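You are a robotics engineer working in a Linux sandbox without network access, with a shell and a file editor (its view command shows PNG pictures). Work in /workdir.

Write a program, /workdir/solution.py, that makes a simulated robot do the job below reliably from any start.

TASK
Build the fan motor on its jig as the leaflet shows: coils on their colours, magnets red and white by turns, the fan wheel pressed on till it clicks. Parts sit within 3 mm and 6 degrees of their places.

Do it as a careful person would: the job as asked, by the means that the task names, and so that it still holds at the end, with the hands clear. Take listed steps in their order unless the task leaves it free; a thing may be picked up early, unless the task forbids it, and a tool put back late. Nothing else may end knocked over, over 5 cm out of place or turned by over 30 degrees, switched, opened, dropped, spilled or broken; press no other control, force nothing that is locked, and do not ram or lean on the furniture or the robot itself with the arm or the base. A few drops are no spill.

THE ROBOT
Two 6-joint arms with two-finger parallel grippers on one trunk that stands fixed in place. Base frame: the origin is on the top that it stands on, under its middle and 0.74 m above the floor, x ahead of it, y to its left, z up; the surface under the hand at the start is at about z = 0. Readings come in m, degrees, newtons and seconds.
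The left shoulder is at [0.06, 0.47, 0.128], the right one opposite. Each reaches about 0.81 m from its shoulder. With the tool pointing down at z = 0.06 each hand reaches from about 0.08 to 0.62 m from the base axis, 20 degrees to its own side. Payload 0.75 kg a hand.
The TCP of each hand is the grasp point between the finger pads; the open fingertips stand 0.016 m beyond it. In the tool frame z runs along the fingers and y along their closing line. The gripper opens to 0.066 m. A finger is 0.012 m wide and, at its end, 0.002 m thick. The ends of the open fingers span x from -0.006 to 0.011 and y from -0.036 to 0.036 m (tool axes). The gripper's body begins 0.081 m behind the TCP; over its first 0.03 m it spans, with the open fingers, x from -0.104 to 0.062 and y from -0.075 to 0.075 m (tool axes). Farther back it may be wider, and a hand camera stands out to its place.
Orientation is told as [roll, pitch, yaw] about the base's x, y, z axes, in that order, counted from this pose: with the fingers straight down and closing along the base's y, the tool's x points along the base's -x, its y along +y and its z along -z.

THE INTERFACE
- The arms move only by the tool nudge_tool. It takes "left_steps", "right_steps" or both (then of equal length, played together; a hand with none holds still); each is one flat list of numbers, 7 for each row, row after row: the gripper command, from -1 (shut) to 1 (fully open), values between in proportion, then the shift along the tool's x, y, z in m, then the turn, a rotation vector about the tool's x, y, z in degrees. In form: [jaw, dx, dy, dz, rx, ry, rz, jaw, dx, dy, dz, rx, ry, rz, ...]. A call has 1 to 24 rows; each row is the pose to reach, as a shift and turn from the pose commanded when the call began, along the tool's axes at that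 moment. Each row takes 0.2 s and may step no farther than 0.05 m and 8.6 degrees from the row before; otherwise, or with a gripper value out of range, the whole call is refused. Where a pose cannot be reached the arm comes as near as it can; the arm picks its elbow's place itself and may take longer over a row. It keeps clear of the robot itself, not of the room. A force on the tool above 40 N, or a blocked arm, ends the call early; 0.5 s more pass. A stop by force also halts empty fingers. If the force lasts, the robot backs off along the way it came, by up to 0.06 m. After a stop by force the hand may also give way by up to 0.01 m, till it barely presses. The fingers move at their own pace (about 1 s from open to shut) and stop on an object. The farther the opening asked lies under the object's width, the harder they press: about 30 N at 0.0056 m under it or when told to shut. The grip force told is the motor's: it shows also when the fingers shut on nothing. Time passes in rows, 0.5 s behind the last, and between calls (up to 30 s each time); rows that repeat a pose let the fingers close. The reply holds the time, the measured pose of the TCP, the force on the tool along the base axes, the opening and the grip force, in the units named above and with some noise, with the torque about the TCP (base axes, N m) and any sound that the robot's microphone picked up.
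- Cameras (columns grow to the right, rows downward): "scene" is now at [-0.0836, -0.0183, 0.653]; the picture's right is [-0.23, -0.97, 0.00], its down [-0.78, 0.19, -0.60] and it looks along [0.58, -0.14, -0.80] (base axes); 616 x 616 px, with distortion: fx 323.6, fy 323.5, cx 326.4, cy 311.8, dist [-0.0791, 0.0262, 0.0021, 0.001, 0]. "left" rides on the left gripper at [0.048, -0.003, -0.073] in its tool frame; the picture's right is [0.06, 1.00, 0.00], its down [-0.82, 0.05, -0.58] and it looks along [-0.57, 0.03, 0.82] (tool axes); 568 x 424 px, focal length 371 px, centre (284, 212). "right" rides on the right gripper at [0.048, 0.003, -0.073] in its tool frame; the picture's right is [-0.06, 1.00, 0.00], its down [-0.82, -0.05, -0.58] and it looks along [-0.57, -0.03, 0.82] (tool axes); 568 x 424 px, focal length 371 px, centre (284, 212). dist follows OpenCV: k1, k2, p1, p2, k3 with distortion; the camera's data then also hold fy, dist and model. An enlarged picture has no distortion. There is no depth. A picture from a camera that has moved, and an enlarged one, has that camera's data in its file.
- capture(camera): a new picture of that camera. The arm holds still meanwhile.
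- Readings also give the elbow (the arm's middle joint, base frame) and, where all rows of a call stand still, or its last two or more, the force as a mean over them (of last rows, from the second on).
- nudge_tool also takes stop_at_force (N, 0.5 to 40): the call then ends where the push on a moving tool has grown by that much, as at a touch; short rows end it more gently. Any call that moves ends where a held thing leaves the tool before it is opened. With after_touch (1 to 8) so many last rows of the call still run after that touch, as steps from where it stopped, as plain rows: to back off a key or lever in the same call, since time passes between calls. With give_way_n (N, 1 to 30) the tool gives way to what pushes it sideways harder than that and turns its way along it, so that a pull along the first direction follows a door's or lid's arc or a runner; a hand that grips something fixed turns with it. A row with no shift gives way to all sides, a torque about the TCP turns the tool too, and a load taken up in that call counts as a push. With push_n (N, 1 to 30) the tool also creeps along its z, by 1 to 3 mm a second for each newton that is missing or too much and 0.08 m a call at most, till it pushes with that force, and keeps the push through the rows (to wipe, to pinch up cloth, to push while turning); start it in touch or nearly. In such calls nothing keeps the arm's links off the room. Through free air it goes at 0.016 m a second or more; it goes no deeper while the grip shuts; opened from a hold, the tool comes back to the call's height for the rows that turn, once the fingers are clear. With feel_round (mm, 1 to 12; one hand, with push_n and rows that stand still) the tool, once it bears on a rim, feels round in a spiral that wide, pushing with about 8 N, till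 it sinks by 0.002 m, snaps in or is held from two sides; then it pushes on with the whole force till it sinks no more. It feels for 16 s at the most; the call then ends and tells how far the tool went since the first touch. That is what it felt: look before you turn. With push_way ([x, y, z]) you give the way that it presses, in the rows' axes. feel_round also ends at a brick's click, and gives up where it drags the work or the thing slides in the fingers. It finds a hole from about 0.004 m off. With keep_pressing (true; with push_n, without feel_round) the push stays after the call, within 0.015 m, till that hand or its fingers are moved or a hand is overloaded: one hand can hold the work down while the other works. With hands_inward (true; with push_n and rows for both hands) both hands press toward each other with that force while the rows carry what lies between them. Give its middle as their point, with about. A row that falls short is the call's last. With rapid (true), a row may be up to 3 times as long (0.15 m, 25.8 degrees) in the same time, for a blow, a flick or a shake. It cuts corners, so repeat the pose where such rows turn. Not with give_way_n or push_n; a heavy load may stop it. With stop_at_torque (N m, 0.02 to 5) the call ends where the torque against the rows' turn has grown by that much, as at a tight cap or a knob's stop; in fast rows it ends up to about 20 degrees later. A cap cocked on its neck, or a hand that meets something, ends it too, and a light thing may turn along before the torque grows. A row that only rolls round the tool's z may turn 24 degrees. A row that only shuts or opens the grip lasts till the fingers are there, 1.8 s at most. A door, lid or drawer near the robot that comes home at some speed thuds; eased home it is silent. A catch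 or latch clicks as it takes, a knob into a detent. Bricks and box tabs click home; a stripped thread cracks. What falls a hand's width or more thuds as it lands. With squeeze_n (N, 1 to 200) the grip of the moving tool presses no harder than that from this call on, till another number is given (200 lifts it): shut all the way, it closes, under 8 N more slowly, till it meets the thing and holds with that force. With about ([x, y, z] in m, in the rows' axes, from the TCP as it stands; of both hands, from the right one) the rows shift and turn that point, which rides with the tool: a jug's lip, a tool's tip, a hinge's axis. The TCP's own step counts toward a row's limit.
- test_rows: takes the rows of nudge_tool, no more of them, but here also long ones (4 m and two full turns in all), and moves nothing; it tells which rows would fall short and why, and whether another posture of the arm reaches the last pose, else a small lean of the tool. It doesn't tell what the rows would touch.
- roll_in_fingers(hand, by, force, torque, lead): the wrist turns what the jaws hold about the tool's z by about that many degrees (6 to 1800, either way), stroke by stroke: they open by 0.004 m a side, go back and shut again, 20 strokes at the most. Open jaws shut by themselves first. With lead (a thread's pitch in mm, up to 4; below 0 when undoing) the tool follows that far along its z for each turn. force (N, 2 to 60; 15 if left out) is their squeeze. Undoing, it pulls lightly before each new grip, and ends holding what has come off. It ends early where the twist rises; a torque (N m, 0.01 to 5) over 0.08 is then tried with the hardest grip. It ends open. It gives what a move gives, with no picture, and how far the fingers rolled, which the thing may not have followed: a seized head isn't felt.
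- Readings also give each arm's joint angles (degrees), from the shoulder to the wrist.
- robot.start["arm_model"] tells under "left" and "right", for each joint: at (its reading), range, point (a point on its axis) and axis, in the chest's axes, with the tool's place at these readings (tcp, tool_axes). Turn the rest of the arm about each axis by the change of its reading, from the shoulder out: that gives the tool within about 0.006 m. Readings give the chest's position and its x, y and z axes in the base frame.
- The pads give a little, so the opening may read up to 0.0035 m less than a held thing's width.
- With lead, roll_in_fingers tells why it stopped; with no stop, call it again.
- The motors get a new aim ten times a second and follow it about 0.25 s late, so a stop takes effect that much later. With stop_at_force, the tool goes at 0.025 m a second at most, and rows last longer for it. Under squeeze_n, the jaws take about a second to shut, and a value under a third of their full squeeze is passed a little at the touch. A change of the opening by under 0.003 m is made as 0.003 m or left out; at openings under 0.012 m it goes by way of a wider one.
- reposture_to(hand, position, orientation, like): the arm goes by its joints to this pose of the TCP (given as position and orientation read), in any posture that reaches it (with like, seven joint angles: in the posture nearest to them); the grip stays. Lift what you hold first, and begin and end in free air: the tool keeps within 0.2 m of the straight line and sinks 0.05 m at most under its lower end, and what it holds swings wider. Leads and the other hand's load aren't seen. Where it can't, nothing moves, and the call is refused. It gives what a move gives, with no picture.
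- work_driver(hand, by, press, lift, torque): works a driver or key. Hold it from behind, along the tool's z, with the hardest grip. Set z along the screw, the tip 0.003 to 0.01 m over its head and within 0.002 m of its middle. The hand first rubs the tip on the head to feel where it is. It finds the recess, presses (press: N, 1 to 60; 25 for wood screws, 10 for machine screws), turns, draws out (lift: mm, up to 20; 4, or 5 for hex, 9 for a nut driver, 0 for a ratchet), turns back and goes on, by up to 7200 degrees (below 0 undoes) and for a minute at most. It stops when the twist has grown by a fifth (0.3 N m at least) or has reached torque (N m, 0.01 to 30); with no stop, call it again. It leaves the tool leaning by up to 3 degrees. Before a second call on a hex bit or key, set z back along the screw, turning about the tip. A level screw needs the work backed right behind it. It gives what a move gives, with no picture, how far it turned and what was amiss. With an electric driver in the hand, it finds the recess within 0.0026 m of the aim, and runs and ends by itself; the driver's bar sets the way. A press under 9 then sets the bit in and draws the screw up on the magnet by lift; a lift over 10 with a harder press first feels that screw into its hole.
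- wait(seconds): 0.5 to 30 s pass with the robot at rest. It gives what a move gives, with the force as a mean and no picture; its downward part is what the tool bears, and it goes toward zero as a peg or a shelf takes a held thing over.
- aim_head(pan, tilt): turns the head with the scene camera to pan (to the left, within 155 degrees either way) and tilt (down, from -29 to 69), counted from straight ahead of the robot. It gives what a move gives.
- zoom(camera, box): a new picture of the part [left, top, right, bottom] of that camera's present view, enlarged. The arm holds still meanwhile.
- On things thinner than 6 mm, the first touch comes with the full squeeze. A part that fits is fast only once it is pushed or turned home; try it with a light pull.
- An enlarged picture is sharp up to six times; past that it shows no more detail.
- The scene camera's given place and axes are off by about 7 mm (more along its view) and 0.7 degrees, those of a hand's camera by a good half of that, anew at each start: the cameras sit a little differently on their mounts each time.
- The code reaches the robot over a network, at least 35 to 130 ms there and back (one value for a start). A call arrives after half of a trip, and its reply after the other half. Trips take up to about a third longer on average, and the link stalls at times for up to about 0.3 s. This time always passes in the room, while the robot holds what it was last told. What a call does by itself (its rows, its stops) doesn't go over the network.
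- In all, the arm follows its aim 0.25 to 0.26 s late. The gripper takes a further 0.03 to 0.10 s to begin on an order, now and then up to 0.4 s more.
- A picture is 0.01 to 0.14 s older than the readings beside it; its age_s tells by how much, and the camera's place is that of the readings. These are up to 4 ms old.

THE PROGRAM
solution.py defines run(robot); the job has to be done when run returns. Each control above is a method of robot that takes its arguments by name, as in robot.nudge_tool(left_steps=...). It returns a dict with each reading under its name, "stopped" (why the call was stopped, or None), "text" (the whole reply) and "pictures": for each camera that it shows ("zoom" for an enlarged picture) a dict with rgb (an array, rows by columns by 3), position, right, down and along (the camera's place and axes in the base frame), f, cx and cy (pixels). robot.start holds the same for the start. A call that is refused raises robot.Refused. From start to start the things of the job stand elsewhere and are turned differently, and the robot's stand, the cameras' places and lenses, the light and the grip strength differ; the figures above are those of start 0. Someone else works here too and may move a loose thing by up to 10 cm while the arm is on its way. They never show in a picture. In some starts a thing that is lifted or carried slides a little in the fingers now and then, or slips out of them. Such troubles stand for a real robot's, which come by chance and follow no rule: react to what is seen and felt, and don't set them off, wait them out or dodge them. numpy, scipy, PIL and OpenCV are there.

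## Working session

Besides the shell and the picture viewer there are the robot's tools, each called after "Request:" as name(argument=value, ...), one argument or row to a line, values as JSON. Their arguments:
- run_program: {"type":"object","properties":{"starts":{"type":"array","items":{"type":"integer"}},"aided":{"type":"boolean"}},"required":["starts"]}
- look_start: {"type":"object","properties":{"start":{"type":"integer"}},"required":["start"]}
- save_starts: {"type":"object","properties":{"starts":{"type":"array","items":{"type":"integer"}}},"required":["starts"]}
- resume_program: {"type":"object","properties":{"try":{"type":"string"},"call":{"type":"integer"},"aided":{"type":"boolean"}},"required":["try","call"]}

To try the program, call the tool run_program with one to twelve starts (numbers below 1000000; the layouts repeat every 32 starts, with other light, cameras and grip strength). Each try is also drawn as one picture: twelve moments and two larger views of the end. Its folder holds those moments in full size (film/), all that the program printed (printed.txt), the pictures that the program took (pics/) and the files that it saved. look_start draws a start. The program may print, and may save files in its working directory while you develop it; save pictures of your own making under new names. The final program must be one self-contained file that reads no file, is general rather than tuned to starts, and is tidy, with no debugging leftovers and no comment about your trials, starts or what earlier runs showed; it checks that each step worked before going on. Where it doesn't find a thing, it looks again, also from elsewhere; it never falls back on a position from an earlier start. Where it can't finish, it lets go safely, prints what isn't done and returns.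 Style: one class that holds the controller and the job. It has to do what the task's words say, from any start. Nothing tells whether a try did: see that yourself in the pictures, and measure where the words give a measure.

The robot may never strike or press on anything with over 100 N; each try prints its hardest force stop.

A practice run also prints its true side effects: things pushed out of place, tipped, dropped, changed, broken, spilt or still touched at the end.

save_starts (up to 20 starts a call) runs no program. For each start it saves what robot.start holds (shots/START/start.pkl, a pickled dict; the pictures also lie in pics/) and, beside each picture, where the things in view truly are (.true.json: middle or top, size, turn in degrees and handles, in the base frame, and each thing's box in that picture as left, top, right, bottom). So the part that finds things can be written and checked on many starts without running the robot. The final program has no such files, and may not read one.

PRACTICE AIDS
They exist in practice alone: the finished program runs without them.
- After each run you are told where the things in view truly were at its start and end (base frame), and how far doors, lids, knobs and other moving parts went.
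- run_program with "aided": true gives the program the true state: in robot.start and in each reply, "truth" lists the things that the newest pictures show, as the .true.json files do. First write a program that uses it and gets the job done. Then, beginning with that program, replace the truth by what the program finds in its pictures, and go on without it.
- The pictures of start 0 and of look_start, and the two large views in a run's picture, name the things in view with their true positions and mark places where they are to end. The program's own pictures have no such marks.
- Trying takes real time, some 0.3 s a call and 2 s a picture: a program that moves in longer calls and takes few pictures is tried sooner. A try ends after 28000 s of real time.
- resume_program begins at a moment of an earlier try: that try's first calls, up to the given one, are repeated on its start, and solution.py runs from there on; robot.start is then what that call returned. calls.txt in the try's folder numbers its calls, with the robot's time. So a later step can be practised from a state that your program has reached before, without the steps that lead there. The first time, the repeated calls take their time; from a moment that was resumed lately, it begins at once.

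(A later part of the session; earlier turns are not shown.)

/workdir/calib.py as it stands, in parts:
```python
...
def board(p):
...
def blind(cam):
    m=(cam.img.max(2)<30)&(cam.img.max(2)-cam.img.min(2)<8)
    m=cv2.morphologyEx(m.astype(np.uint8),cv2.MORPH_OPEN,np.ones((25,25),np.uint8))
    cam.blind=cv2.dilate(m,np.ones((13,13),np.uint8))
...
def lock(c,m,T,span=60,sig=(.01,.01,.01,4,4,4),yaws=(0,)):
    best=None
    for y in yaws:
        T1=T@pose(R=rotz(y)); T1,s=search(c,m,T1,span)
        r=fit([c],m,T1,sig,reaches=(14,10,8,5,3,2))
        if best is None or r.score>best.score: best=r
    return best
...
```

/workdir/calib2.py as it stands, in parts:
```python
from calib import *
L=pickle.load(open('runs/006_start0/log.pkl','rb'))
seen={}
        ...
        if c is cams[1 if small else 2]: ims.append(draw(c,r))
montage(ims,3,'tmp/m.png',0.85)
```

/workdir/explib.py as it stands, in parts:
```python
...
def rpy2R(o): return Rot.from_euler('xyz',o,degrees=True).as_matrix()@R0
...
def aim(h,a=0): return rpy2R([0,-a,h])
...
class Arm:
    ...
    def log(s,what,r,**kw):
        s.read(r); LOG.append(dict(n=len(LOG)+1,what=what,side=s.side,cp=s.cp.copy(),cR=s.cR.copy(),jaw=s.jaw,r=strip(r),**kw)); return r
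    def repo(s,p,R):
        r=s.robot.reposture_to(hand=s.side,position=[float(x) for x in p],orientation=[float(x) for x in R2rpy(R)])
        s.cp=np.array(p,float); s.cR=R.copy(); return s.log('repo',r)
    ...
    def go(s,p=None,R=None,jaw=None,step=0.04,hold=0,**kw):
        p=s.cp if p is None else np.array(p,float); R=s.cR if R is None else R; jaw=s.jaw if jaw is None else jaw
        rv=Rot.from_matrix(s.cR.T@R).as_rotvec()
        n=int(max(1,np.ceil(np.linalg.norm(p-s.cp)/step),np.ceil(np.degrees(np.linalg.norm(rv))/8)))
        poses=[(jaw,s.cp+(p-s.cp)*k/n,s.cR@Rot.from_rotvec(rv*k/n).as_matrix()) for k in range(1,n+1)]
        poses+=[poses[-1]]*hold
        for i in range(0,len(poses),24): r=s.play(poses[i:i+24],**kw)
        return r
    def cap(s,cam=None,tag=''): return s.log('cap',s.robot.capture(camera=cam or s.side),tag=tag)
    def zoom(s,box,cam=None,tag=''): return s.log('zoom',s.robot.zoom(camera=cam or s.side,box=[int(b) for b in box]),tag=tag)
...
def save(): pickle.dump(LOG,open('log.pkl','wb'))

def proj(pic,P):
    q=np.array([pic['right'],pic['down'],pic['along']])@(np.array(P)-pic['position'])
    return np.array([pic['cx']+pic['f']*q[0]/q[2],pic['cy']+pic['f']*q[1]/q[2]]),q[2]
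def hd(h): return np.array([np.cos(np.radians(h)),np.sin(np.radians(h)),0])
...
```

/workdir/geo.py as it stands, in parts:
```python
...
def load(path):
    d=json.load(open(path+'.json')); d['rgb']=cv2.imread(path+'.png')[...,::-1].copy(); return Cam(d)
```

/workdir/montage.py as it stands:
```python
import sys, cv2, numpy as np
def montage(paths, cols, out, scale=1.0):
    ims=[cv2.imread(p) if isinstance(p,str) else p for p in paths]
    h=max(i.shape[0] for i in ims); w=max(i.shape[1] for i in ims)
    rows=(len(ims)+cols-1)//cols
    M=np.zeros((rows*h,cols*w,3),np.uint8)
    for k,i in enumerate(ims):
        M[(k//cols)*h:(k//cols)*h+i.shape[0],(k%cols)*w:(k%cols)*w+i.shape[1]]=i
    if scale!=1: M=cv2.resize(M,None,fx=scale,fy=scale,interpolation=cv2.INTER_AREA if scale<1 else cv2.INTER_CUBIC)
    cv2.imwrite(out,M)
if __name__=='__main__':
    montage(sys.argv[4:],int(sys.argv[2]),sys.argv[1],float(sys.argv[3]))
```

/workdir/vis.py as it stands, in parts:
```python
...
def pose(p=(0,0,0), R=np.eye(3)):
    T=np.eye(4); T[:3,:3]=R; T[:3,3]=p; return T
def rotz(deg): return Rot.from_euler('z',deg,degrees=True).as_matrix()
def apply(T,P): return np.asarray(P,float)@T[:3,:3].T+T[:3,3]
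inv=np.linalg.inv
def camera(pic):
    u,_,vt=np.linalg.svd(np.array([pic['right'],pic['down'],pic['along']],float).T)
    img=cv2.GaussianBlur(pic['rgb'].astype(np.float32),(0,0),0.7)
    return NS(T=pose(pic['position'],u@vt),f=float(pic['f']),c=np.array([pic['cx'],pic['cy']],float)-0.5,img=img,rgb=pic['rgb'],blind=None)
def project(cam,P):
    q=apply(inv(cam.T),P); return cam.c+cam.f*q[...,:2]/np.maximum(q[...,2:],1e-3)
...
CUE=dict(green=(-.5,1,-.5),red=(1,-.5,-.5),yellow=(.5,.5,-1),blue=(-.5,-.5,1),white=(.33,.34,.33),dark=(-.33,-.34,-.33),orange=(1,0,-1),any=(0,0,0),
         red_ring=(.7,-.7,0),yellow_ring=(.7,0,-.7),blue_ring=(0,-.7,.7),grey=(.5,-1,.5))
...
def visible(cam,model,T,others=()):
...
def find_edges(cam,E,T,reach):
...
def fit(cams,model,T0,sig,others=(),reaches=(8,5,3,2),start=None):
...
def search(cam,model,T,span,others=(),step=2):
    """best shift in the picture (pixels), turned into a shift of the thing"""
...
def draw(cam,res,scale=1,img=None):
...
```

```bash
cd /workdir; cat > a3.py <<'EOF'
from calib import *
from explib import rpy2R
np.set_printoptions(suppress=True,linewidth=200,precision=1,floatmode='fixed')
P=dict(Rp=.038,t=.005,ring=.0075,pegtop=.0033,pegh=.0204,hole=.00355,hx=.047,hy=.047,boss=.0079,bossh=.0218,sh=.003,shh=.0345)
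M=board(P)
if __name__=='__main__':
  L=pickle.load(open('runs/007_start4/log.pkl','rb'))
  Tt=pose([.373,.06,0],rotz(31))
  for side in('left','right'):
    T=None; first=None
    for i,e in enumerate(L):
        if e['side']!=side: continue
        if e['what'] in('move','wait'): mv=e
        if e.get('tag')=='b':
            c=camera(e['r']['pictures'][side]); blind(c)
            r=lock(c,M,Tt) if T is None else fit([c],M,T,(.01,.01,.01,4,4,4))
            T=r.T; Tr=pose(mv['r'][side+'_position'],rpy2R(mv['r'][side+'_orientation']))
            Ttrue=Tt@inv(T)@Tr
            if first is None:
                first=(mv['cp'],Tr[:3,3],Ttrue[:3,3]); h=np.arctan2(mv['cR'][1,1],mv['cR'][0,1])-np.pi/2; F=rotz(np.degrees(h)).T
                print(side,'cmd-read',F@(Tr[:3,3]-mv['cp'])*1e3,'true-read',F@(Ttrue[:3,3]-Tr[:3,3])*1e3)
            print('%.2f'%r.score,F@(mv['cp']-first[0])*1e3,F@(Tr[:3,3]-first[1])*1e3,F@(Ttrue[:3,3]-first[2])*1e3,'rot',F@Rot.from_matrix(Ttrue[:3,:3]@Tr[:3,:3].T).as_rotvec(degrees=True),np.array(mv['r'][side+'_joint angles'])[[0,1,3,5]],F@mv['r'][side+'_force'])
EOF
python3 a3.py
```

```text
left cmd-read [-2.8 -0.5 -0.6] true-read [-3.0 -0.8  5.9]
0.97 [0.0 0.0 0.0] [0.0 0.0 0.0] [0.0 0.0 0.0] rot [ 0.0 -0.3 -0.2] [52.7 27.1 80.6 64.5] [-6.3 -0.1 -0.7]
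0.98 [-0.0  2.0  0.0] [ 0.8  0.9 -0.4] [ 0.7  1.0 -0.5] rot [ 0.0 -0.3 -0.2] [52.6 27.3 80.3 64.6] [-5.5 -1.2 -0.9]
0.98 [0.0 4.0 0.0] [ 1.1  3.9 -0.2] [ 1.3  4.0 -0.3] rot [ 0.0 -0.3 -0.2] [52.2 27.3 80.2 64.6] [-4.6 -0.9 -0.2]
0.98 [0.0 6.0 0.0] [ 1.1  4.9 -0.1] [ 1.3  5.2 -0.5] rot [ 0.0 -0.2 -0.2] [52.0 27.3 80.2 64.6] [-4.3 -0.7 -0.9]
0.98 [-0.0  8.0  0.0] [1.1 7.4 0.1] [ 1.4  7.5 -0.1] rot [ 0.0 -0.3 -0.2] [51.8 27.3 80.1 64.7] [-6.4  0.1 -0.5]
0.98 [0.0 6.0 0.0] [1.1 7.6 0.2] [ 1.4  7.8 -0.0] rot [ 0.0 -0.3 -0.2] [51.7 27.3 80.1 64.8] [-5.1 -0.5 -0.7]
0.98 [0.0 4.0 0.0] [1.3 7.6 0.3] [1.5 7.8 0.0] rot [ 0.0 -0.3 -0.2] [51.8 27.3 80.0 64.8] [-4.4  1.1 -0.7]
0.98 [-0.0  2.0  0.0] [1.3 6.1 0.3] [ 1.5  6.5 -0.0] rot [ 0.0 -0.2 -0.2] [51.9 27.3 80.0 64.8] [-2.4  0.8 -0.1]
0.98 [0.0 0.0 0.0] [1.5 3.1 0.4] [1.7 3.4 0.1] rot [ 0.0 -0.3 -0.2] [52.3 27.4 80.0 64.8] [-4.3  0.1 -1.0]
0.97 [ 0.0 -2.0  0.0] [1.6 0.3 0.6] [1.7 0.5 0.5] rot [ 0.0 -0.3 -0.2] [52.6 27.4 80.0 64.8] [-4.0 -0.2 -0.4]
0.98 [-0.0 -4.0  0.0] [ 1.9 -1.5  0.6] [ 2.1 -1.0  0.3] rot [ 0.0 -0.3 -0.2] [52.8 27.4 79.9 64.8] [-2.2  0.3 -0.1]
0.98 [0.0 0.0 0.0] [ 1.9 -1.7  0.6] [ 2.1 -1.4  0.4] rot [ 0.0 -0.3 -0.2] [52.8 27.4 79.9 64.8] [-1.3 -0.2  0.0]
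0.98 [ 2.0 -0.0  0.0] [ 1.8 -1.6  0.8] [ 2.0 -1.3  0.5] rot [-0.0 -0.3 -0.2] [52.8 27.4 79.9 64.9] [-6.5 -0.1 -1.2]
0.97 [4.0 0.0 0.0] [ 3.4 -1.3  1.9] [ 3.5 -1.2  1.8] rot [-0.0 -0.3 -0.2] [52.8 27.6 79.3 65.2] [-5.5 -0.6 -0.5]
0.97 [ 6.0 -0.0  0.0] [ 5.7 -1.3  2.7] [ 5.9 -1.2  2.4] rot [-0.0 -0.3 -0.2] [52.8 28.0 78.4 65.7] [-6.8 -0.3 -0.8]
0.98 [8.0 0.0 0.0] [ 8.3 -1.3  2.3] [ 8.4 -0.9  2.2] rot [-0.0 -0.3 -0.2] [52.8 28.6 77.5 66.0] [-7.2 -0.5 -0.9]
0.98 [ 6.0 -0.0  0.0] [ 8.5 -1.2  2.4] [ 8.5 -0.8  2.2] rot [ 0.0 -0.3 -0.2] [52.8 28.6 77.5 66.0] [ 0.7 -1.1  0.6]
0.98 [4.0 0.0 0.0] [ 8.9 -1.2  1.4] [ 9.1 -0.9  1.1] rot [ 0.0 -0.3 -0.2] [52.8 28.6 77.7 65.7] [ 4.3 -0.4  1.9]
0.98 [ 2.0 -0.0  0.0] [ 7.2 -1.2 -0.5] [ 7.4 -1.0 -0.6] rot [ 0.0 -0.3 -0.2] [52.8 28.6 78.1 65.5] [ 5.3 -0.4  1.6]
0.98 [0.0 0.0 0.0] [ 4.8 -0.9 -4.5] [ 5.2 -0.6 -4.4] rot [ 0.0 -0.3 -0.2] [52.8 28.6 78.8 65.2] [ 7.6 -0.5  0.3]
0.97 [-2.0  0.0  0.0] [ 2.5 -1.0 -5.3] [ 2.8 -0.7 -5.5] rot [ 0.0 -0.3 -0.2] [52.8 28.2 79.6 64.8] [7.4 0.1 0.2]
0.97 [-4.0 -0.0  0.0] [ 0.7 -1.0 -5.2] [ 0.9 -1.0 -5.2] rot [ 0.0 -0.3 -0.2] [52.8 27.9 80.2 64.6] [ 6.7 -0.7 -0.6]
0.97 [0.0 0.0 0.0] [-0.4 -0.9 -5.2] [-0.6 -0.6 -6.0] rot [-0.0 -0.2 -0.2] [52.7 27.8 80.3 64.7] [-2.2 -1.4 -2.6]
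0.97 [0.0 0.0 2.0] [-0.1 -0.9 -3.7] [ 0.1 -0.7 -4.0] rot [ 0.0 -0.3 -0.2] [52.7 27.8 80.0 65.1] [-2.5 -0.5 -1.6]
0.97 [0.0 0.0 4.0] [ 0.3 -0.8 -1.5] [ 0.6 -0.7 -1.7] rot [ 0.0 -0.3 -0.2] [52.7 27.8 79.6 65.6] [-2.7 -0.2 -2.2]
0.98 [0.0 0.0 6.0] [-0.2 -0.8 -0.6] [-0.0 -0.7 -0.7] rot [-0.0 -0.3 -0.2] [52.7 27.8 79.5 65.9] [-1.5 -0.3 -2.3]
0.98 [0.0 0.0 8.0] [ 0.3 -0.6  0.3] [ 0.5 -0.6  0.2] rot [-0.0 -0.3 -0.2] [52.7 27.7 79.3 66.1] [-2.5 -0.2 -2.9]
0.98 [0.0 0.0 6.0] [ 0.9 -0.6  0.6] [ 1.4 -0.5  0.5] rot [-0.0 -0.3 -0.2] [52.7 27.7 79.2 65.9] [ 0.3  0.0 -0.4]
0.97 [0.0 0.0 4.0] [ 2.1 -0.7  1.1] [ 2.2 -0.5  0.8] rot [ 0.0 -0.3 -0.2] [52.7 27.7 79.2 65.7] [ 3.4  0.5 -0.5]
0.98 [0.0 0.0 2.0] [ 2.7 -0.6  1.1] [ 2.9 -0.6  0.8] rot [ 0.0 -0.3 -0.2] [52.7 27.7 79.2 65.4] [ 2.9 -0.7  0.8]
0.97 [0.0 0.0 0.0] [ 3.7 -0.8  0.8] [ 3.9 -0.6  0.8] rot [ 0.0 -0.3 -0.2] [52.7 27.7 79.3 65.0] [ 2.4 -0.2  1.1]
0.98 [ 0.0  0.0 -2.0] [ 4.8 -0.4  0.6] [ 5.2 -0.2  0.5] rot [ 0.0 -0.3 -0.2] [52.7 27.7 79.4 64.7] [ 3.8 -0.9  2.0]
0.97 [ 0.0  0.0 -4.0] [ 4.9 -0.7  0.0] [ 5.0 -0.4 -0.0] rot [ 0.0 -0.3 -0.2] [52.7 27.7 79.5 64.4] [ 3.3 -0.3  1.8]
0.98 [0.0 0.0 0.0] [ 3.4 -0.7 -0.5] [ 3.7 -0.4 -0.6] rot [ 0.0 -0.3 -0.2] [52.7 27.7 79.6 64.8] [ 0.1 -0.9 -0.6]
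0.98 [0.0 0.0 0.0] [ 3.3 -0.6 -0.5] [ 3.6 -0.3 -0.6] rot [ 0.0 -0.3 -0.2] [52.7 27.7 79.6 64.8] [ 1.0 -0.0  0.0]
right cmd-read [ -7.1  -0.5 -13.2] true-read [ 2.5 -1.0 -3.8]
0.97 [0.0 0.0 0.0] [0.0 0.0 0.0] [0.0 0.0 0.0] rot [-1.3  0.1  2.0] [59.4 37.5 67.8 51.4] [-6.7  0.3 -0.2]
0.97 [-0.0  2.0  0.0] [1.5 0.2 0.6] [2.2 0.1 0.8] rot [-1.3  0.1  2.0] [59.4 37.8 67.2 51.7] [-6.2 -0.3 -0.1]
0.97 [0.0 4.0 0.0] [1.7 0.7 0.6] [2.2 0.5 0.9] rot [-1.3  0.1  1.9] [59.5 37.8 67.2 51.7] [-4.3 -1.0  0.5]
0.98 [-0.0  6.0  0.0] [1.5 3.3 0.1] [2.0 3.1 0.6] rot [-1.3  0.1  1.9] [59.8 37.9 67.1 51.7] [-6.3 -1.3 -0.2]
0.97 [0.0 8.0 0.0] [1.8 5.6 0.5] [2.4 5.7 0.7] rot [-1.3  0.1  2.0] [60.0 37.9 67.1 51.7] [-7.1 -0.7 -0.4]
0.98 [-0.0  6.0  0.0] [1.8 5.6 0.6] [2.4 5.6 0.9] rot [-1.3  0.1  2.0] [60.0 37.9 67.0 51.8] [-7.7 -0.4 -0.2]
0.97 [0.0 4.0 0.0] [2.1 5.7 0.7] [2.7 5.8 0.9] rot [-1.3  0.1  2.0] [60.0 38.0 66.9 51.8] [-4.2  1.0  0.3]
0.97 [-0.0  2.0  0.0] [2.2 5.7 0.7] [2.9 6.0 1.0] rot [-1.3  0.1  2.0] [60.0 38.0 66.9 51.8] [-5.3  1.3  0.3]
0.97 [0.0 0.0 0.0] [2.5 3.9 0.4] [3.1 4.0 0.7] rot [-1.4  0.1  2.0] [59.8 38.0 66.9 51.8] [-6.1  0.1  0.5]
0.97 [ 0.0 -2.0  0.0] [2.3 3.1 0.3] [2.9 3.0 0.4] rot [-1.3  0.1  2.0] [59.7 38.1 66.8 51.8] [-5.0  0.8 -0.3]
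0.97 [-0.0 -4.0  0.0] [ 2.5 -0.6  0.2] [ 3.0 -0.6  0.3] rot [-1.3  0.1  2.0] [59.3 38.1 66.8 51.8] [-6.2  1.0  0.6]
0.98 [0.0 0.0 0.0] [ 2.4 -0.7  0.1] [ 2.9 -0.6  0.2] rot [-1.3  0.1  2.0] [59.3 38.1 66.8 51.9] [-4.4  0.9  0.3]
0.97 [ 2.0 -0.0  0.0] [ 3.5 -0.8  1.3] [ 4.2 -0.7  1.5] rot [-1.3  0.1  2.0] [59.3 38.2 66.3 52.2] [-8.3 -0.4  0.9]
0.97 [ 4.0 -0.0  0.0] [ 5.2 -0.9  0.9] [ 5.6 -0.8  1.2] rot [-1.3  0.1  2.0] [59.3 38.7 65.6 52.4] [-7.9 -0.8 -0.1]
0.97 [ 6.0 -0.0  0.0] [ 7.7 -0.8  0.6] [ 8.2 -0.8  0.8] rot [-1.3  0.1  1.9] [59.3 39.2 64.7 52.8] [-7.1  0.1  0.0]
0.97 [8.0 0.0 0.0] [10.2 -0.8  1.5] [10.9 -0.8  1.7] rot [-1.3  0.1  1.9] [59.3 39.7 63.7 53.3] [-6.9  0.0 -0.8]
0.97 [ 6.0 -0.0  0.0] [10.8 -0.6  1.8] [11.3 -0.5  2.4] rot [-1.4  0.1  1.9] [59.3 39.7 63.6 53.2] [2.1 0.3 1.2]
0.98 [ 4.0 -0.0  0.0] [ 8.2 -0.9 -3.4] [ 8.6 -0.8 -3.4] rot [-1.3  0.1  2.0] [59.3 39.7 64.5 52.7] [5.0 0.5 0.9]
0.97 [ 2.0 -0.0  0.0] [ 5.7 -0.6 -8.3] [ 6.6 -0.6 -7.9] rot [-1.3  0.1  2.0] [59.3 39.7 65.4 52.3] [ 7.3  0.2 -0.1]
0.95 [0.0 0.0 0.0] [  2.7  -0.7 -11.7] [  3.3  -0.6 -11.6] rot [-1.3  0.2  2.0] [59.3 39.5 66.4 51.8] [ 8.3 -0.9 -0.7]
0.95 [-2.0  0.0  0.0] [  1.5  -0.7 -12.3] [  2.1  -0.7 -12.1] rot [-1.3  0.2  2.0] [59.3 39.2 67.0 51.4] [ 8.8  0.6 -0.1]
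0.95 [-4.0  0.0  0.0] [ -0.5  -0.7 -11.2] [  0.2  -0.6 -11.1] rot [-1.3  0.2  2.0] [59.3 38.7 67.8 51.1] [ 8.2  0.8 -0.2]
0.96 [0.0 0.0 0.0] [ 1.4 -0.7 -7.6] [ 1.9 -0.9 -7.5] rot [-1.3  0.2  2.0] [59.3 38.6 67.2 51.5] [-4.1  0.1 -0.1]
0.97 [0.0 0.0 2.0] [ 1.0 -0.7 -7.6] [ 1.7 -0.6 -7.5] rot [-1.3  0.2  2.0] [59.3 38.6 67.1 51.7] [-3.4 -0.4 -1.8]
0.96 [0.0 0.0 4.0] [ 1.5 -0.6 -5.3] [ 2.2 -0.4 -5.0] rot [-1.3  0.1  2.0] [59.3 38.6 66.7 52.2] [-4.2  0.3 -1.0]
0.97 [0.0 0.0 6.0] [ 1.9 -0.5 -3.1] [ 2.6 -0.5 -2.9] rot [-1.3  0.1  2.0] [59.3 38.6 66.2 52.6] [-3.6  0.6 -2.4]
0.97 [0.0 0.0 8.0] [ 1.3 -0.5 -2.7] [ 2.0 -0.6 -2.6] rot [-1.3  0.1  2.0] [59.3 38.6 66.1 52.9] [-1.6  1.3 -1.8]
0.97 [0.0 0.0 6.0] [ 1.8 -0.5 -2.2] [ 2.4 -0.5 -2.0] rot [-1.3  0.1  2.0] [59.3 38.6 66.1 52.9] [ 1.2 -0.2 -0.3]
0.97 [0.0 0.0 4.0] [ 3.0 -0.6 -1.8] [ 3.7 -0.6 -1.8] rot [-1.3  0.1  2.0] [59.3 38.6 66.1 52.6] [ 1.0 -0.2 -0.1]
0.97 [0.0 0.0 2.0] [ 4.1 -0.6 -1.3] [ 4.8 -0.4 -1.1] rot [-1.3  0.1  2.0] [59.3 38.6 66.1 52.2] [ 4.5 -0.1  1.1]
0.97 [0.0 0.0 0.0] [ 5.0 -0.3 -0.8] [ 5.8 -0.2 -0.5] rot [-1.3  0.1  2.0] [59.3 38.6 66.1 51.8] [4.6 0.5 0.5]
0.97 [ 0.0  0.0 -2.0] [ 4.4 -0.6 -2.7] [ 5.0 -0.4 -2.2] rot [-1.4  0.1  2.0] [59.3 38.6 66.4 51.6] [ 3.9 -0.5  0.8]
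0.97 [ 0.0  0.0 -4.0] [ 4.8 -0.7 -2.7] [ 5.4 -0.4 -2.1] rot [-1.3  0.1  2.0] [59.3 38.6 66.5 51.4] [ 1.7 -0.0  0.4]
0.97 [0.0 0.0 0.0] [ 3.8 -0.5 -3.1] [ 4.5 -0.7 -3.1] rot [-1.3  0.1  2.0] [59.3 38.6 66.5 51.7] [ 1.4 -0.4 -0.4]
0.97 [0.0 0.0 0.0] [ 3.7 -0.4 -3.2] [ 4.4 -0.6 -3.2] rot [-1.3  0.1  2.0] [59.4 38.6 66.5 51.7] [ 1.1 -0.1  0.1]
```

```bash
cd /workdir; cat > kin.py <<'EOF'
import numpy as np
from scipy.spatial.transform import Rotation as Rot
UPPER,BEND,FORE,HAND=0.30594,np.radians(11.31),0.3,0.1997
TOOL=np.array([[0,0,1.],[0,1,0],[-1,0,0]])
def rx(a): c,s=np.cos(a),np.sin(a); return np.array([[1,0,0],[0,c,-s],[0,s,c]])
def ry(a): c,s=np.cos(a),np.sin(a); return np.array([[c,0,s],[0,1,0],[-s,0,c]])
def rz(a): c,s=np.cos(a),np.sin(a); return np.array([[c,-s,0],[s,c,0],[0,0,1]])
def forward(sh,q):
    q=np.radians(q); W=rz(q[0]); F=W@ry(q[1]+q[2]-np.pi/2)
    R=F@rx(q[3])@ry(q[4])@rx(q[5])@TOOL
    T=np.eye(4); T[:3,:3]=R
    T[:3,3]=sh+W@ry(q[1]+BEND)[:,2]*UPPER+F[:,0]*FORE+R[:,2]*HAND
    return T
def inverse(sh,T):
    w=T[:3,3]-T[:3,2]*HAND-sh; r=np.hypot(w[0],w[1]); d=np.linalg.norm(w)
    c=(d*d-UPPER**2-FORE**2)/(2*UPPER*FORE)
    if abs(c)>1: return None
    bend=np.arccos(c); up=np.arctan2(r,w[2])-np.arctan2(FORE*np.sin(bend),UPPER+FORE*c)
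    q=[np.arctan2(w[1],w[0]),up-BEND,bend+BEND]
    M=(rz(q[0])@ry(q[1]+q[2]-np.pi/2)).T@T[:3,:3]@TOOL.T
    return np.degrees(q+[np.arctan2(M[1,0],-M[2,0]),np.arccos(np.clip(M[0,0],-1,1)),np.arctan2(M[0,1],M[0,2])])
SH=dict(left=np.array([.06,.47,.128]),right=np.array([.06,-.47,.128]))
def joints(r,side):
    q=np.array(r[side+'_joint angles'])[[0,1,3,4,5,6]]
    return q*([-1,1,1,-1,1,-1] if side=='left' else 1)
EOF
cat > a4.py <<'EOF'
from kin import *
from vis import pose
from explib import rpy2R
import pickle,sys
np.set_printoptions(suppress=True,linewidth=200,precision=2,floatmode='fixed')
import matplotlib; matplotlib.use('Agg'); import matplotlib.pyplot as plt
fig,ax=plt.subplots(4,6,figsize=(18,10)); D=[]
for ri,run in enumerate(['006_start0','007_start4']):
  L=pickle.load(open(f'runs/{run}/log.pkl','rb'))
  for si,side in enumerate(('left','right')):
    prev=None; rows=[]
    for e in L:
        if e['side']!=side or e['what'] not in('move','repo'): continue
        Tr=pose(e['r'][side+'_position'],rpy2R(e['r'][side+'_orientation']))
        q=inverse(SH[side],Tr); qc=inverse(SH[side],pose(e['cp'],e['cR'])); qj=joints(e['r'],side)
        D.append(np.r_[q-qj,Tr[:3,:3].T@(Tr[:3,3]-forward(SH[side],qj)[:3,3])*1e3])
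        if prev is not None: rows.append(np.r_[q,qc-q,q-prev])
        prev=q
    rows=np.array(rows)
    for j in range(6):
        ax[ri*2+si,j].scatter(np.arcsinh(rows[:,12+j]*5),rows[:,6+j],c=rows[:,1],s=12); ax[ri*2+si,j].grid()
print(np.mean(D,0),np.std(D,0))
plt.tight_layout(); plt.savefig('tmp/m.png',dpi=75)
EOF
rm -f tmp/m.png; python3 a4.py
```

```text
Traceback (most recent call last):
  File "/workdir/a4.py", line 6, in <module>
    import matplotlib; matplotlib.use('Agg'); import matplotlib.pyplot as plt
    ^^^^^^^^^^^^^^^^^
ModuleNotFoundError: No module named 'matplotlib'
```

```bash
cd /workdir; cat > a4.py <<'EOF'
from kin import *
from vis import pose
from explib import rpy2R
import pickle,sys
np.set_printoptions(suppress=True,linewidth=200,precision=2,floatmode='fixed',sign=' ')
D=[]
for ri,run in enumerate(['006_start0','007_start4']):
  L=pickle.load(open(f'runs/{run}/log.pkl','rb'))
  for si,side in enumerate(('left','right')):
    prev=None; rows=[]
    for e in L:
        if e['side']!=side or e['what'] not in('move','repo'): continue
        Tr=pose(e['r'][side+'_position'],rpy2R(e['r'][side+'_orientation']))
        q=inverse(SH[side],Tr); qc=inverse(SH[side],pose(e['cp'],e['cR'])); qj=joints(e['r'],side)
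        D.append(np.r_[q-qj,Tr[:3,:3].T@(Tr[:3,3]-forward(SH[side],qj)[:3,3])*1e3])
        if prev is not None: rows.append(np.r_[q,qc-q,q-prev])
        prev=q
    rows=np.array(rows); print(run,side)
    if ri==0:
        for r in rows: print(np.round(r[1:5]).astype(int),r[6:12],''.join('+' if x>.15 else '-' if x<-.15 else '0' for x in r[12:]))
    else:
        for j in range(6):
            print(j,'+',np.sort(rows[rows[:,12+j]>.12,6+j])); print('  -',np.sort(rows[rows[:,12+j]<-.12,6+j]))
print(np.mean(D,0),np.std(D,0))
EOF
python3 a4.py
```

```text
006_start0 left
[ 26  77   0  77] [-0.01 -0.42 -1.42 -0.09  0.34  0.51] -+-0++
[ 32  69   0  84] [ 0.03 -0.06 -2.01  0.03  0.98  0.32] 0+-0++
[  11  100    0   55] [-0.15 -1.80 -0.27 -0.04 -0.03  0.17] 0-+0-0
[-10 131   1  24] [-0.11 -0.71 -0.52 -0.48 -0.18  0.60] 0-++--
[ 18  89   8  66] [-0.23 -0.03 -1.61 -0.35  0.26  0.03] -+-++-
[20 87 -9 68] [ 0.43 -0.60 -0.92 -0.08  0.11  0.34] ++--++
[39 58 -2 94] [-0.26 -0.69 -0.75 -0.24 -0.08 -0.34] -+-++-
[ 39  49  -2 103] [-0.26 -0.91 -1.36 -0.18  0.36 -0.60] 0+-0+-
[  13  102    0   71] [ 0.50 -1.91 -0.36  0.02  0.58  0.39] +-++-+
[-13 130   0  43] [ 0.49 -0.94 -0.19 -0.52 -0.16  1.03] +-+0-0
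[-40 156  -3  24] [ 1.05 -0.06 -0.37 -0.98 -0.34  1.30] +-+--+
[   4  112    0   69] [ 0.23  0.33 -1.63  0.23  0.30 -0.26] ++-++-
[-20 137   2  43] [-0.04 -1.18 -0.04 -0.27 -0.09  0.37] --++--
[-50 160  11  30] [ 0.56 -1.14 -0.08 -0.87  0.51  1.36] --++--
[-15 112   0  83] [ 0.95 -0.05 -1.03 -0.16  0.11  0.16] ++--++
006_start0 right
[-12 125   1  75] [-0.16 -0.66 -0.54  0.14  0.06 -0.37] ++++-+
[-38 143  -6  61] [-0.17 -0.84  0.01 -0.09 -0.09 -0.20] +-+--+
[-65 158 -36  85] [18.70  0.71  0.91 -1.99 10.12 16.21] +-+-++
[  7 107  -1  77] [-1.49 -4.38  1.51  0.84 -0.54 -1.37] -+-+--
[-18 131  -2  55] [-1.86 -4.44  1.87  2.07 -1.06 -2.71] 0-+--+
[-53 156  -3  41] [-4.56 -5.30  1.62  5.49  0.47 -7.36] +-+--+
[ 29  65   0  97] [-0.04 -4.63  2.22  0.51 -1.40 -0.41] ++-+++
[  1 105  -4  62] [-0.27 -4.89  2.08  0.22 -1.53 -0.38] +-+--+
[-27 140 -22  35] [ 1.00 -4.60  1.82 -1.70 -0.52  2.00] +-+--+
[-13 128  -1  75] [-2.95 -2.75  0.90  1.17 -0.81 -3.42] -+-++-
[-40 146  -2  61] [-4.25 -4.37  1.51  3.01 -0.09 -5.36] 0-+--+
[-80 160 -15  70] [-190.83    5.57    1.88   24.85   60.42 -187.50] +-+-++
[ -9 100  -3  95] [-6.11 -7.89  4.00  2.80 -1.78 -5.04] -+-++-
007_start4 left
0 + [-1.12  0.05  0.06  0.11  0.16]
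  - [-0.49 -0.38 -0.31 -0.28]
1 + [ 0.27  0.45  0.47  0.53  0.68  0.68]
  - [-1.09 -1.05  0.02]
2 + [-1.33 -0.70  0.13  0.28  0.52  0.63  0.64  0.71  0.81  0.90]
  - [-0.87 -0.85 -0.71 -0.64 -0.55 -0.53 -0.41 -0.30]
3 + []
  - [ 0.21  1.18]
4 + [-0.20 -0.11 -0.08 -0.07 -0.00  0.02  0.09  0.11  0.14  0.31  0.39]
  - [-0.35 -0.25 -0.24 -0.22 -0.19 -0.19 -0.18 -0.15 -0.14 -0.11 -0.05]
5 + [-1.06  0.16  0.26  0.32  0.38]
  - [-0.26 -0.14 -0.13 -0.06]
007_start4 right
0 + [ 0.00  0.31  0.34]
  - [-0.35 -0.31  0.13]
1 + [-0.74 -0.53 -0.53 -0.47 -0.46 -0.41 -0.25 -0.23 -0.10]
  - [-2.30 -2.17 -2.09 -1.03]
2 + [-0.51 -0.43 -0.24 -0.18 -0.17 -0.16 -0.13 -0.10]
  - [-1.72 -1.41 -1.21 -1.20 -1.15 -1.12 -1.10 -1.05 -1.04 -1.02 -0.96 -0.90 -0.88 -0.71]
3 + [-0.29  0.14]
  - [-0.17 -0.14  0.06]
4 + [-0.44 -0.24 -0.21 -0.19 -0.18 -0.13 -0.09  0.07  0.07  0.08  0.16  0.25  0.25  0.29]
  - [-0.45 -0.39 -0.34 -0.27 -0.26 -0.23 -0.15 -0.14 -0.12 -0.09 -0.08 -0.03]
5 + [-0.61  0.32  0.35  0.38]
  - [-0.30 -0.23 -0.20  0.14  0.31]
[-0.00 -0.10  0.13  0.00 -0.08 -0.01  0.26  0.02 -0.19] [ 0.05  0.04  0.06  0.04  0.06  0.08  0.26  0.25  0.32]
```

```bash
cd /workdir; cat > a5.py <<'EOF'
import kin
from kin import *
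from vis import *
from explib import rpy2R
import pickle,json,glob
from scipy.optimize import least_squares
np.set_printoptions(suppress=True,linewidth=200,precision=2,floatmode='fixed',sign=' ')
D=[]
for run in ['005_start0','006_start0','007_start4']:
  for e in pickle.load(open(f'runs/{run}/log.pkl','rb')):
    if e['what'] in('move','repo'):
        side=e['side']; D.append((side,joints(e['r'],side),np.array(e['r'][side+'_position']),rpy2R(e['r'][side+'_orientation'])))
def res(x):
    kin.UPPER=0.30594+x[0]; kin.BEND=np.radians(11.31)+x[1]; kin.HAND=.1997+x[2]; kin.FORE=.3+x[3]
    return np.concatenate([(forward(SH[s]+[0,0,x[4]],q)[:3,3]-p)*1e3 for s,q,p,R in D])
s=least_squares(res,np.zeros(5)); print(kin.UPPER,np.degrees(kin.BEND),kin.HAND,kin.FORE,s.x[4],s.fun.std())
print(np.std([Rot.from_matrix(forward(SH[s],q)[:3,:3]@R.T).as_rotvec(degrees=True) for s,q,p,R in D],0))
L=pickle.load(open('runs/006_start0/log.pkl','rb'))
for side in('left','right'):
    M=[]
    for e in L:
        if e['side']!=side: continue
        if e['what']=='move': mv=e
        if e['what']=='cap':
            M.append(inv(pose(mv['r'][side+'_position'],rpy2R(mv['r'][side+'_orientation'])))@camera(e['r']['pictures'][side]).T)
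    np.set_printoptions(precision=4); print(np.mean(M,0)[:3],np.std(M,0)[:3,3])
from montage import montage
fs=sorted(glob.glob('runs/005_start0/pics/*_left.png'))[9:14]; print(fs)
ims=[np.clip(255*(cv2.imread(f)/255.)**0.55,0,255).astype(np.uint8) for f in fs]
montage([ims[0],ims[3]],2,'tmp/m.png',1.4)
EOF
rm -f tmp/m.png; python3 a5.py
```

```text
0.30590948766688925 11.230615158050211 0.19974837769659035 0.3000189652774489 3.016222994390188e-05 0.24835449160113543
[ 0.06  0.04  0.06]
[[ 0.0590 -0.8166 -0.5742  0.0476]
 [ 0.9983  0.0482  0.0341 -0.0024]
 [-0.0002 -0.5752  0.8180 -0.0727]] [ 0.0003  0.0002  0.0001]
[[-0.0600 -0.8163 -0.5745  0.0485]
 [ 0.9982 -0.0489 -0.0348  0.0030]
 [ 0.0004 -0.5755  0.8178 -0.0723]] [ 0.0004  0.0002  0.0003]
['runs/005_start0/pics/024_left.png', 'runs/005_start0/pics/026_left.png', 'runs/005_start0/pics/029_left.png', 'runs/005_start0/pics/031_left.png', 'runs/005_start0/pics/033_left.png']
```

View /workdir/tmp/m.png

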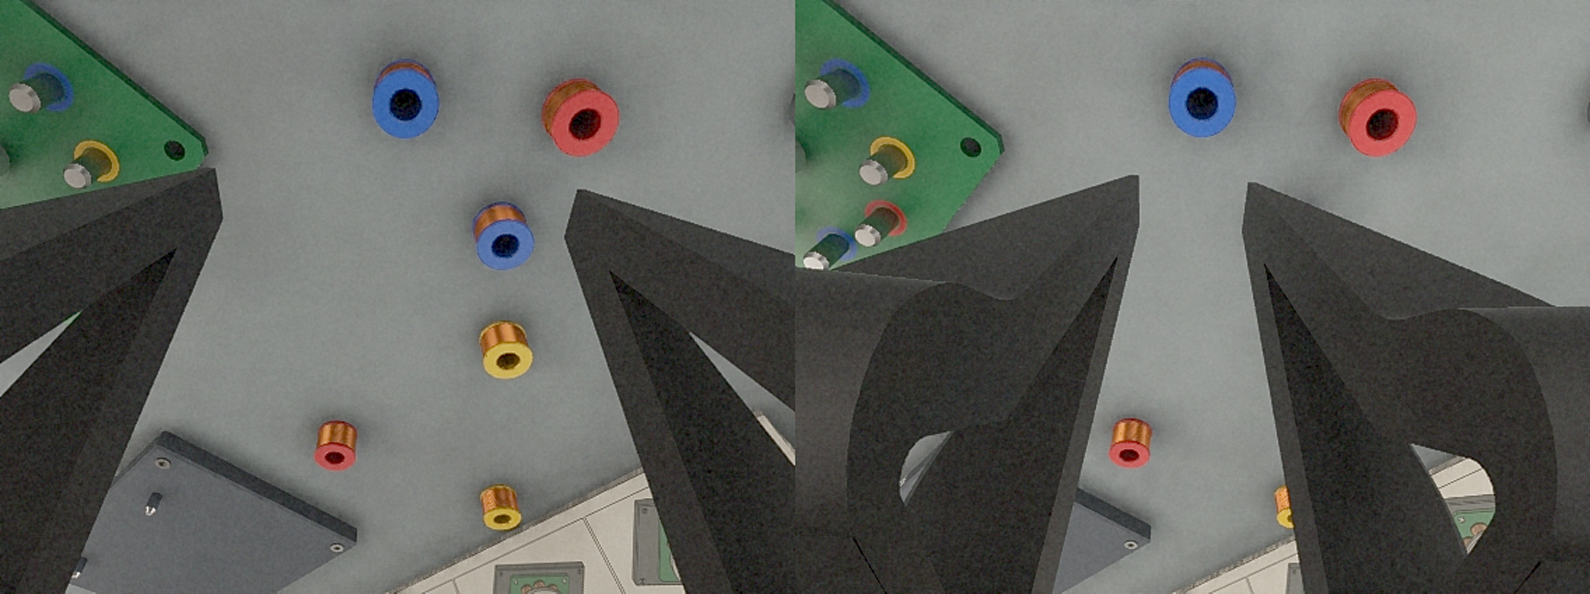

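```bash
cd /workdir; sed -i 's/^UPPER,BEND,FORE,HAND=.*/UPPER,BEND,FORE,HAND=0.30585,np.radians(11.227),0.3,0.19974/' kin.py; cat > a6.py <<'EOF'
from calib import *
from explib import rpy2R
import json
np.set_printoptions(suppress=True,linewidth=200,precision=2,floatmode='fixed',sign=' ')
def line(a,b,inward,n):
    a=np.array(a);b=np.array(b); t=(b-a)/np.linalg.norm(b-a)
    return np.c_[a+np.linspace(.1,.9,n)[:,None]*(b-a),np.tile(np.r_[t,inward,CUE['dark'],0,1],(n,1))]
def fingers(p,gap):
    E=[]
    for s in(-1,1):
        f=lambda x,y,z:(x,s*(gap/2+y),z)
        E+=[line(f(p['xn'],p['yn'],p['zn']),f(p['xf'],p['yf'],p['zf']),(0,s,0),12),
            line(f(p['xf'],p['yf'],p['zf']),f(p['xb'],p['yb'],-.03),(0,s,0),20),
            line(f(p['xn'],p['yt'],p['zn']),f(p['xc'],p['yc'],-.012),(-1,0,0),20)]
    return NS(edges=np.vstack(E),solids=[])
MOUNT={'left':pose([.048,-.0026,-.0727],[[0.0590,-0.8166,-0.5742],[0.9983,0.0482,0.0341],[-0.0002,-0.5752,0.8180]]),
       'right':pose([.0482,.0029,-.0725],[[-0.0600,-0.8163,-0.5745],[0.9982,-0.0489,-0.0348],[0.0004,-0.5755,0.8178]])}
if __name__=='__main__':
  V=[]
  for n,g in zip((24,26,29,31),(.0659,.05,.0329,.02)):
    d=json.load(open(f'runs/005_start0/pics/{n:03d}_left.json')); d['rgb']=cv2.imread(f'runs/005_start0/pics/{n:03d}_left.png')[...,::-1]
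    c=camera(d); c.T=MOUNT['left']; V.append((c,g,0))
  k=0
  for s in range(12):
    d=pickle.load(open(f'shots/{s}/start.pkl','rb'))
    for side in('left','right'):
        c=camera(d['pictures'][side]); c.T=MOUNT[side]; V.append((c,.0659,k)); k+=1
  p=dict(xn=.009,yn=0,zn=.016,xf=-.002,yf=0,zf=.016,xb=-.008,yb=.003,yt=.002,xc=.012,yc=.02)
  Ts=[np.eye(4) for _ in range(k)]
  for c,g,i in V[4:]:
    T,_=search(c,fingers(p,g),np.eye(4),30); Ts[i]=fit([c],fingers(p,g),T,(.004,.004,.004,.4,.4,.4),reaches=(14,10,8)).T
  free=list(p)
  for rd,reach in enumerate((25,20,15,10,8,5,3)):
    obs=[]
    for c,g,i in V:
        m=fingers(p,g); v=visible(c,m,Ts[i]); obs.append((v,)+find_edges(c,m.edges[v],Ts[i],reach))
    def upd(T,d): return pose(T[:3,3]+d[:3]*1e-3,Rot.from_rotvec(np.radians(d[3:])).as_matrix()@T[:3,:3])
    def res(x):
        q={kk:p[kk]+x[j]*1e-3 for j,kk in enumerate(free)}; out=[]; TT=[upd(Ts[i],x[len(free)+6*i:][:6]) for i in range(k)]; ms={g:fingers(q,g) for g in(.0659,.05,.0329,.02)}
        for (c,g,i),(v,hit,n,w) in zip(V,obs):
            out.append(((hit-project(c,apply(TT[i],ms[g].edges[v,:3])))*n).sum(1)*np.sqrt(w))
        for T in TT: out.append(np.r_[T[:3,3]*1e3/3,Rot.from_matrix(T[:3,:3]).as_rotvec(degrees=True)/.3]*.3)
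        return np.concatenate(out+[x[:len(free)]*.05])
    s=least_squares(res,np.zeros(len(free)+6*k),loss='cauchy',f_scale=max(.5,reach/5),max_nfev=8)
    for j,kk in enumerate(free): p[kk]+=s.x[j]*1e-3
    Ts=[upd(Ts[i],s.x[len(free)+6*i:][:6]) for i in range(k)]
    print({kk:round(float(v)*1000,2) for kk,v in p.items()},np.median(np.abs(s.fun)))
  X=np.array([np.r_[T[:3,3]*1e3,Rot.from_matrix(T[:3,:3]).as_rotvec(degrees=True)] for T in Ts]); print(X[:8],X.mean(0),X.std(0))
  R=[fit([c],fingers(p,g),Ts[i],(.004,.004,.004,.4,.4,.4),reaches=(3,2)) for c,g,i in V]
  print(np.array([r.score for r in R]))
  montage([draw(V[j][0],R[j]) for j in(3,5,8,13)],2,'tmp/m.png')
EOF
rm -f tmp/m.png; time python3 a6.py
```

```text
{'xn': 7.93, 'yn': -0.3, 'zn': 17.11, 'xf': -1.8, 'yf': -0.02, 'zf': 17.9, 'xb': -16.44, 'yb': 4.44, 'yt': 4.14, 'xc': 14.78, 'yc': 14.15} 0.16684980307078695
{'xn': 9.33, 'yn': 0.02, 'zn': 17.6, 'xf': -0.37, 'yf': -0.18, 'zf': 17.13, 'xb': -17.63, 'yb': 4.72, 'yt': 1.72, 'xc': 15.43, 'yc': 14.23} 0.08198989424540654
{'xn': 9.38, 'yn': 0.06, 'zn': 17.31, 'xf': -0.33, 'yf': -0.17, 'zf': 16.78, 'xb': -17.53, 'yb': 4.68, 'yt': 1.62, 'xc': 15.39, 'yc': 14.0} 0.07177850016674274
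{'xn': 9.35, 'yn': 0.05, 'zn': 17.33, 'xf': -0.31, 'yf': -0.17, 'zf': 16.82, 'xb': -17.55, 'yb': 4.7, 'yt': 1.77, 'xc': 15.36, 'yc': 14.18} 0.0682821778491561
{'xn': 9.35, 'yn': 0.05, 'zn': 17.28, 'xf': -0.31, 'yf': -0.17, 'zf': 16.79, 'xb': -17.54, 'yb': 4.71, 'yt': 1.82, 'xc': 15.36, 'yc': 14.16} 0.06555366355820301
{'xn': 9.38, 'yn': 0.04, 'zn': 17.29, 'xf': -0.27, 'yf': -0.17, 'zf': 16.81, 'xb': -17.51, 'yb': 4.71, 'yt': 1.85, 'xc': 15.39, 'yc': 14.21} 0.06578985408562157
{'xn': 9.46, 'yn': 0.04, 'zn': 17.28, 'xf': -0.17, 'yf': -0.17, 'zf': 16.79, 'xb': -17.4, 'yb': 4.71, 'yt': 1.89, 'xc': 15.49, 'yc': 14.19} 0.06432922477826622
[[ 1.73 -0.19 -0.29  0.10  0.05  0.16]
 [-3.80 -1.49  5.13  0.02 -0.14  0.22]
 [ 4.62  4.00 -4.90  0.05  0.14  0.00]
 [ 4.01  3.01 -0.05 -0.37 -0.08 -0.38]
 [ 5.08  2.89 -6.03  0.13  0.29  0.02]
 [ 2.39 -2.56 -2.04  0.01  0.25 -0.42]
 [ 0.20 -1.75 -2.82  0.18 -0.02  0.04]
 [-4.88 -4.15  3.69 -0.31 -0.34 -0.32]] [-0.17 -0.44 -0.00  0.02 -0.00 -0.02] [ 3.83  2.79  4.13  0.21  0.20  0.20]
[ 0.98  0.98  0.99  0.99  0.98  0.97  0.98  0.99  1.00  0.99  0.97  0.99  1.00  0.99  0.98  0.98  0.98  0.97  0.98  0.99  0.99  0.99  1.00  1.00  0.99  0.99  0.99  0.98]
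real	0m25.307s
user	0m31.680s
sys	0m0.448s
```

View /workdir/tmp/m.png

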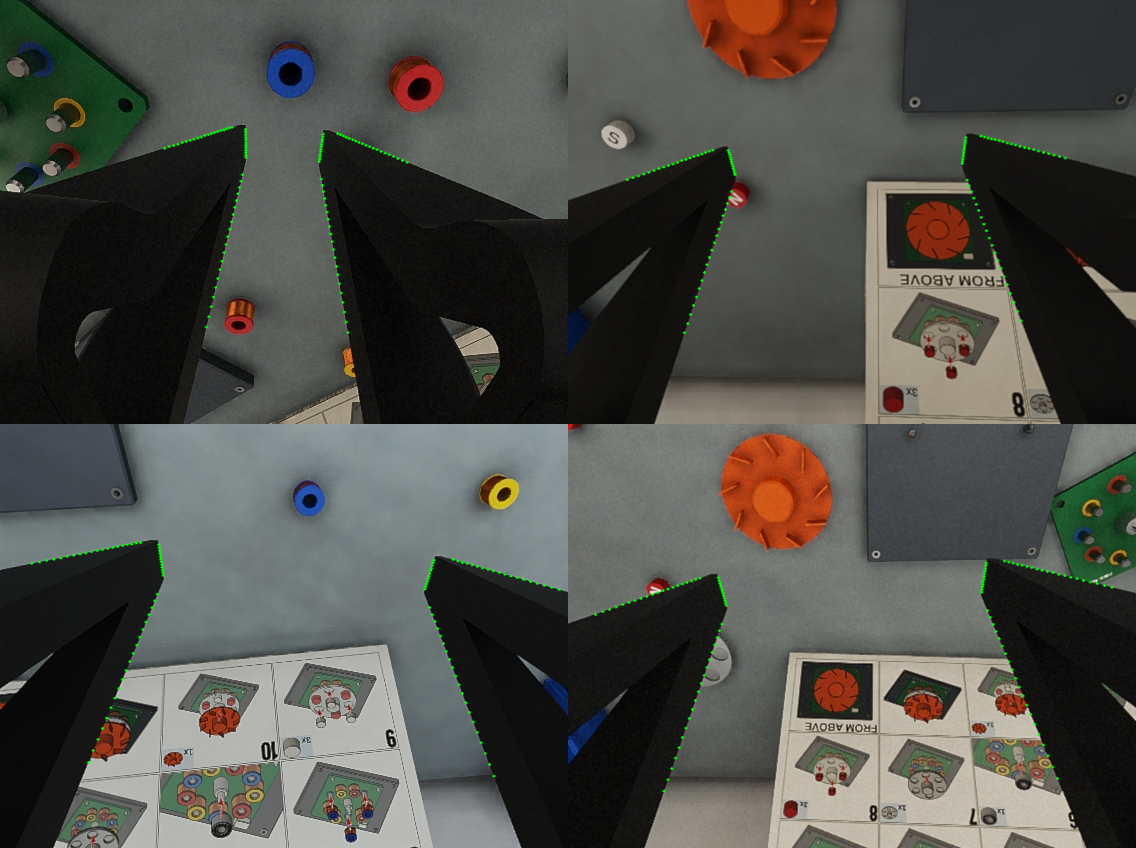

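```bash
cd /workdir
cat > e4.py <<'EOF'
def run(robot):
    s=robot.start; A={k:Arm(robot,k) for k in('left','right')}; rng=np.random.default_rng(1)
    for k,a in A.items(): a.repo([0.33,SH[k][1],0.22],aim(0))
    things=s['truth']
    for k,a in A.items():
        a.cap(tag='f'); a.go(jaw=-.2); a.cap(tag='f'); a.go(jaw=1)
        mine=[t for t in things if np.hypot(*(np.array(t['centre'])-SH[k])[:2])<0.62]
        mine=[t for t in mine if t['size'][0]>.05]*4+[t for t in mine if t['size'][0]<.05][:6]
        mine.sort(key=lambda t:t['centre'][1])
        for t in mine:
            P=np.array(t['centre']); h0=np.degrees(np.arctan2(*(P-SH[k])[1::-1])); big=t['size'][0]>.05
            for _ in range(200):
                h=h0+rng.uniform(-110,110); lean=rng.uniform(-10,30); R=aim(h,lean); dist=rng.uniform(.15,.2); ang=np.radians(lean+22)
                c=P-dist*(hd(h)*np.sin(ang)-np.array([0,0,np.cos(ang)])); p=c-R@np.array([0.048,0,-0.073])
                T=np.eye(4); T[:3,:3]=R; T[:3,3]=p+[0,0,.01]; q=inverse(SH[k],T)
                if q is None or p[2]<.07 or q[2]<45 or q[2]>150 or q[4]<20 or q[4]>115 or abs(q[3])>60 or p[0]>.45 or np.hypot(*p[:2])<.2 or np.hypot(*(p-SH[k])[:2])<.24: continue
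                break
            else: continue
            try:
                a.repo(a.p*[1,1,0]+[0,0,.15],a.R); a.repo(T[:3,3]*[1,1,0]+[0,0,.15],R)
            except robot.Refused as e: print('refused',e); continue
            a.go(T[:3,3],hold=1); r=a.cap(tag='v')
            if not big:
                uv,z=proj(r['pictures'][k],P); w=70; u=np.clip(uv[0],w*1.34,568-w*1.34); v=np.clip(uv[1],w,424-w)
                a.zoom([u-w*1.34,v-w,u+w*1.34,v+w],tag='v')
        a.repo(a.p*[1,1,0]+[0,0,.15],a.R); a.repo([0.33,SH[k][1],0.22],aim(0))
    save()
EOF
cat explib.py kin.py e4.py > solution.py
```

```text
(no output)
```

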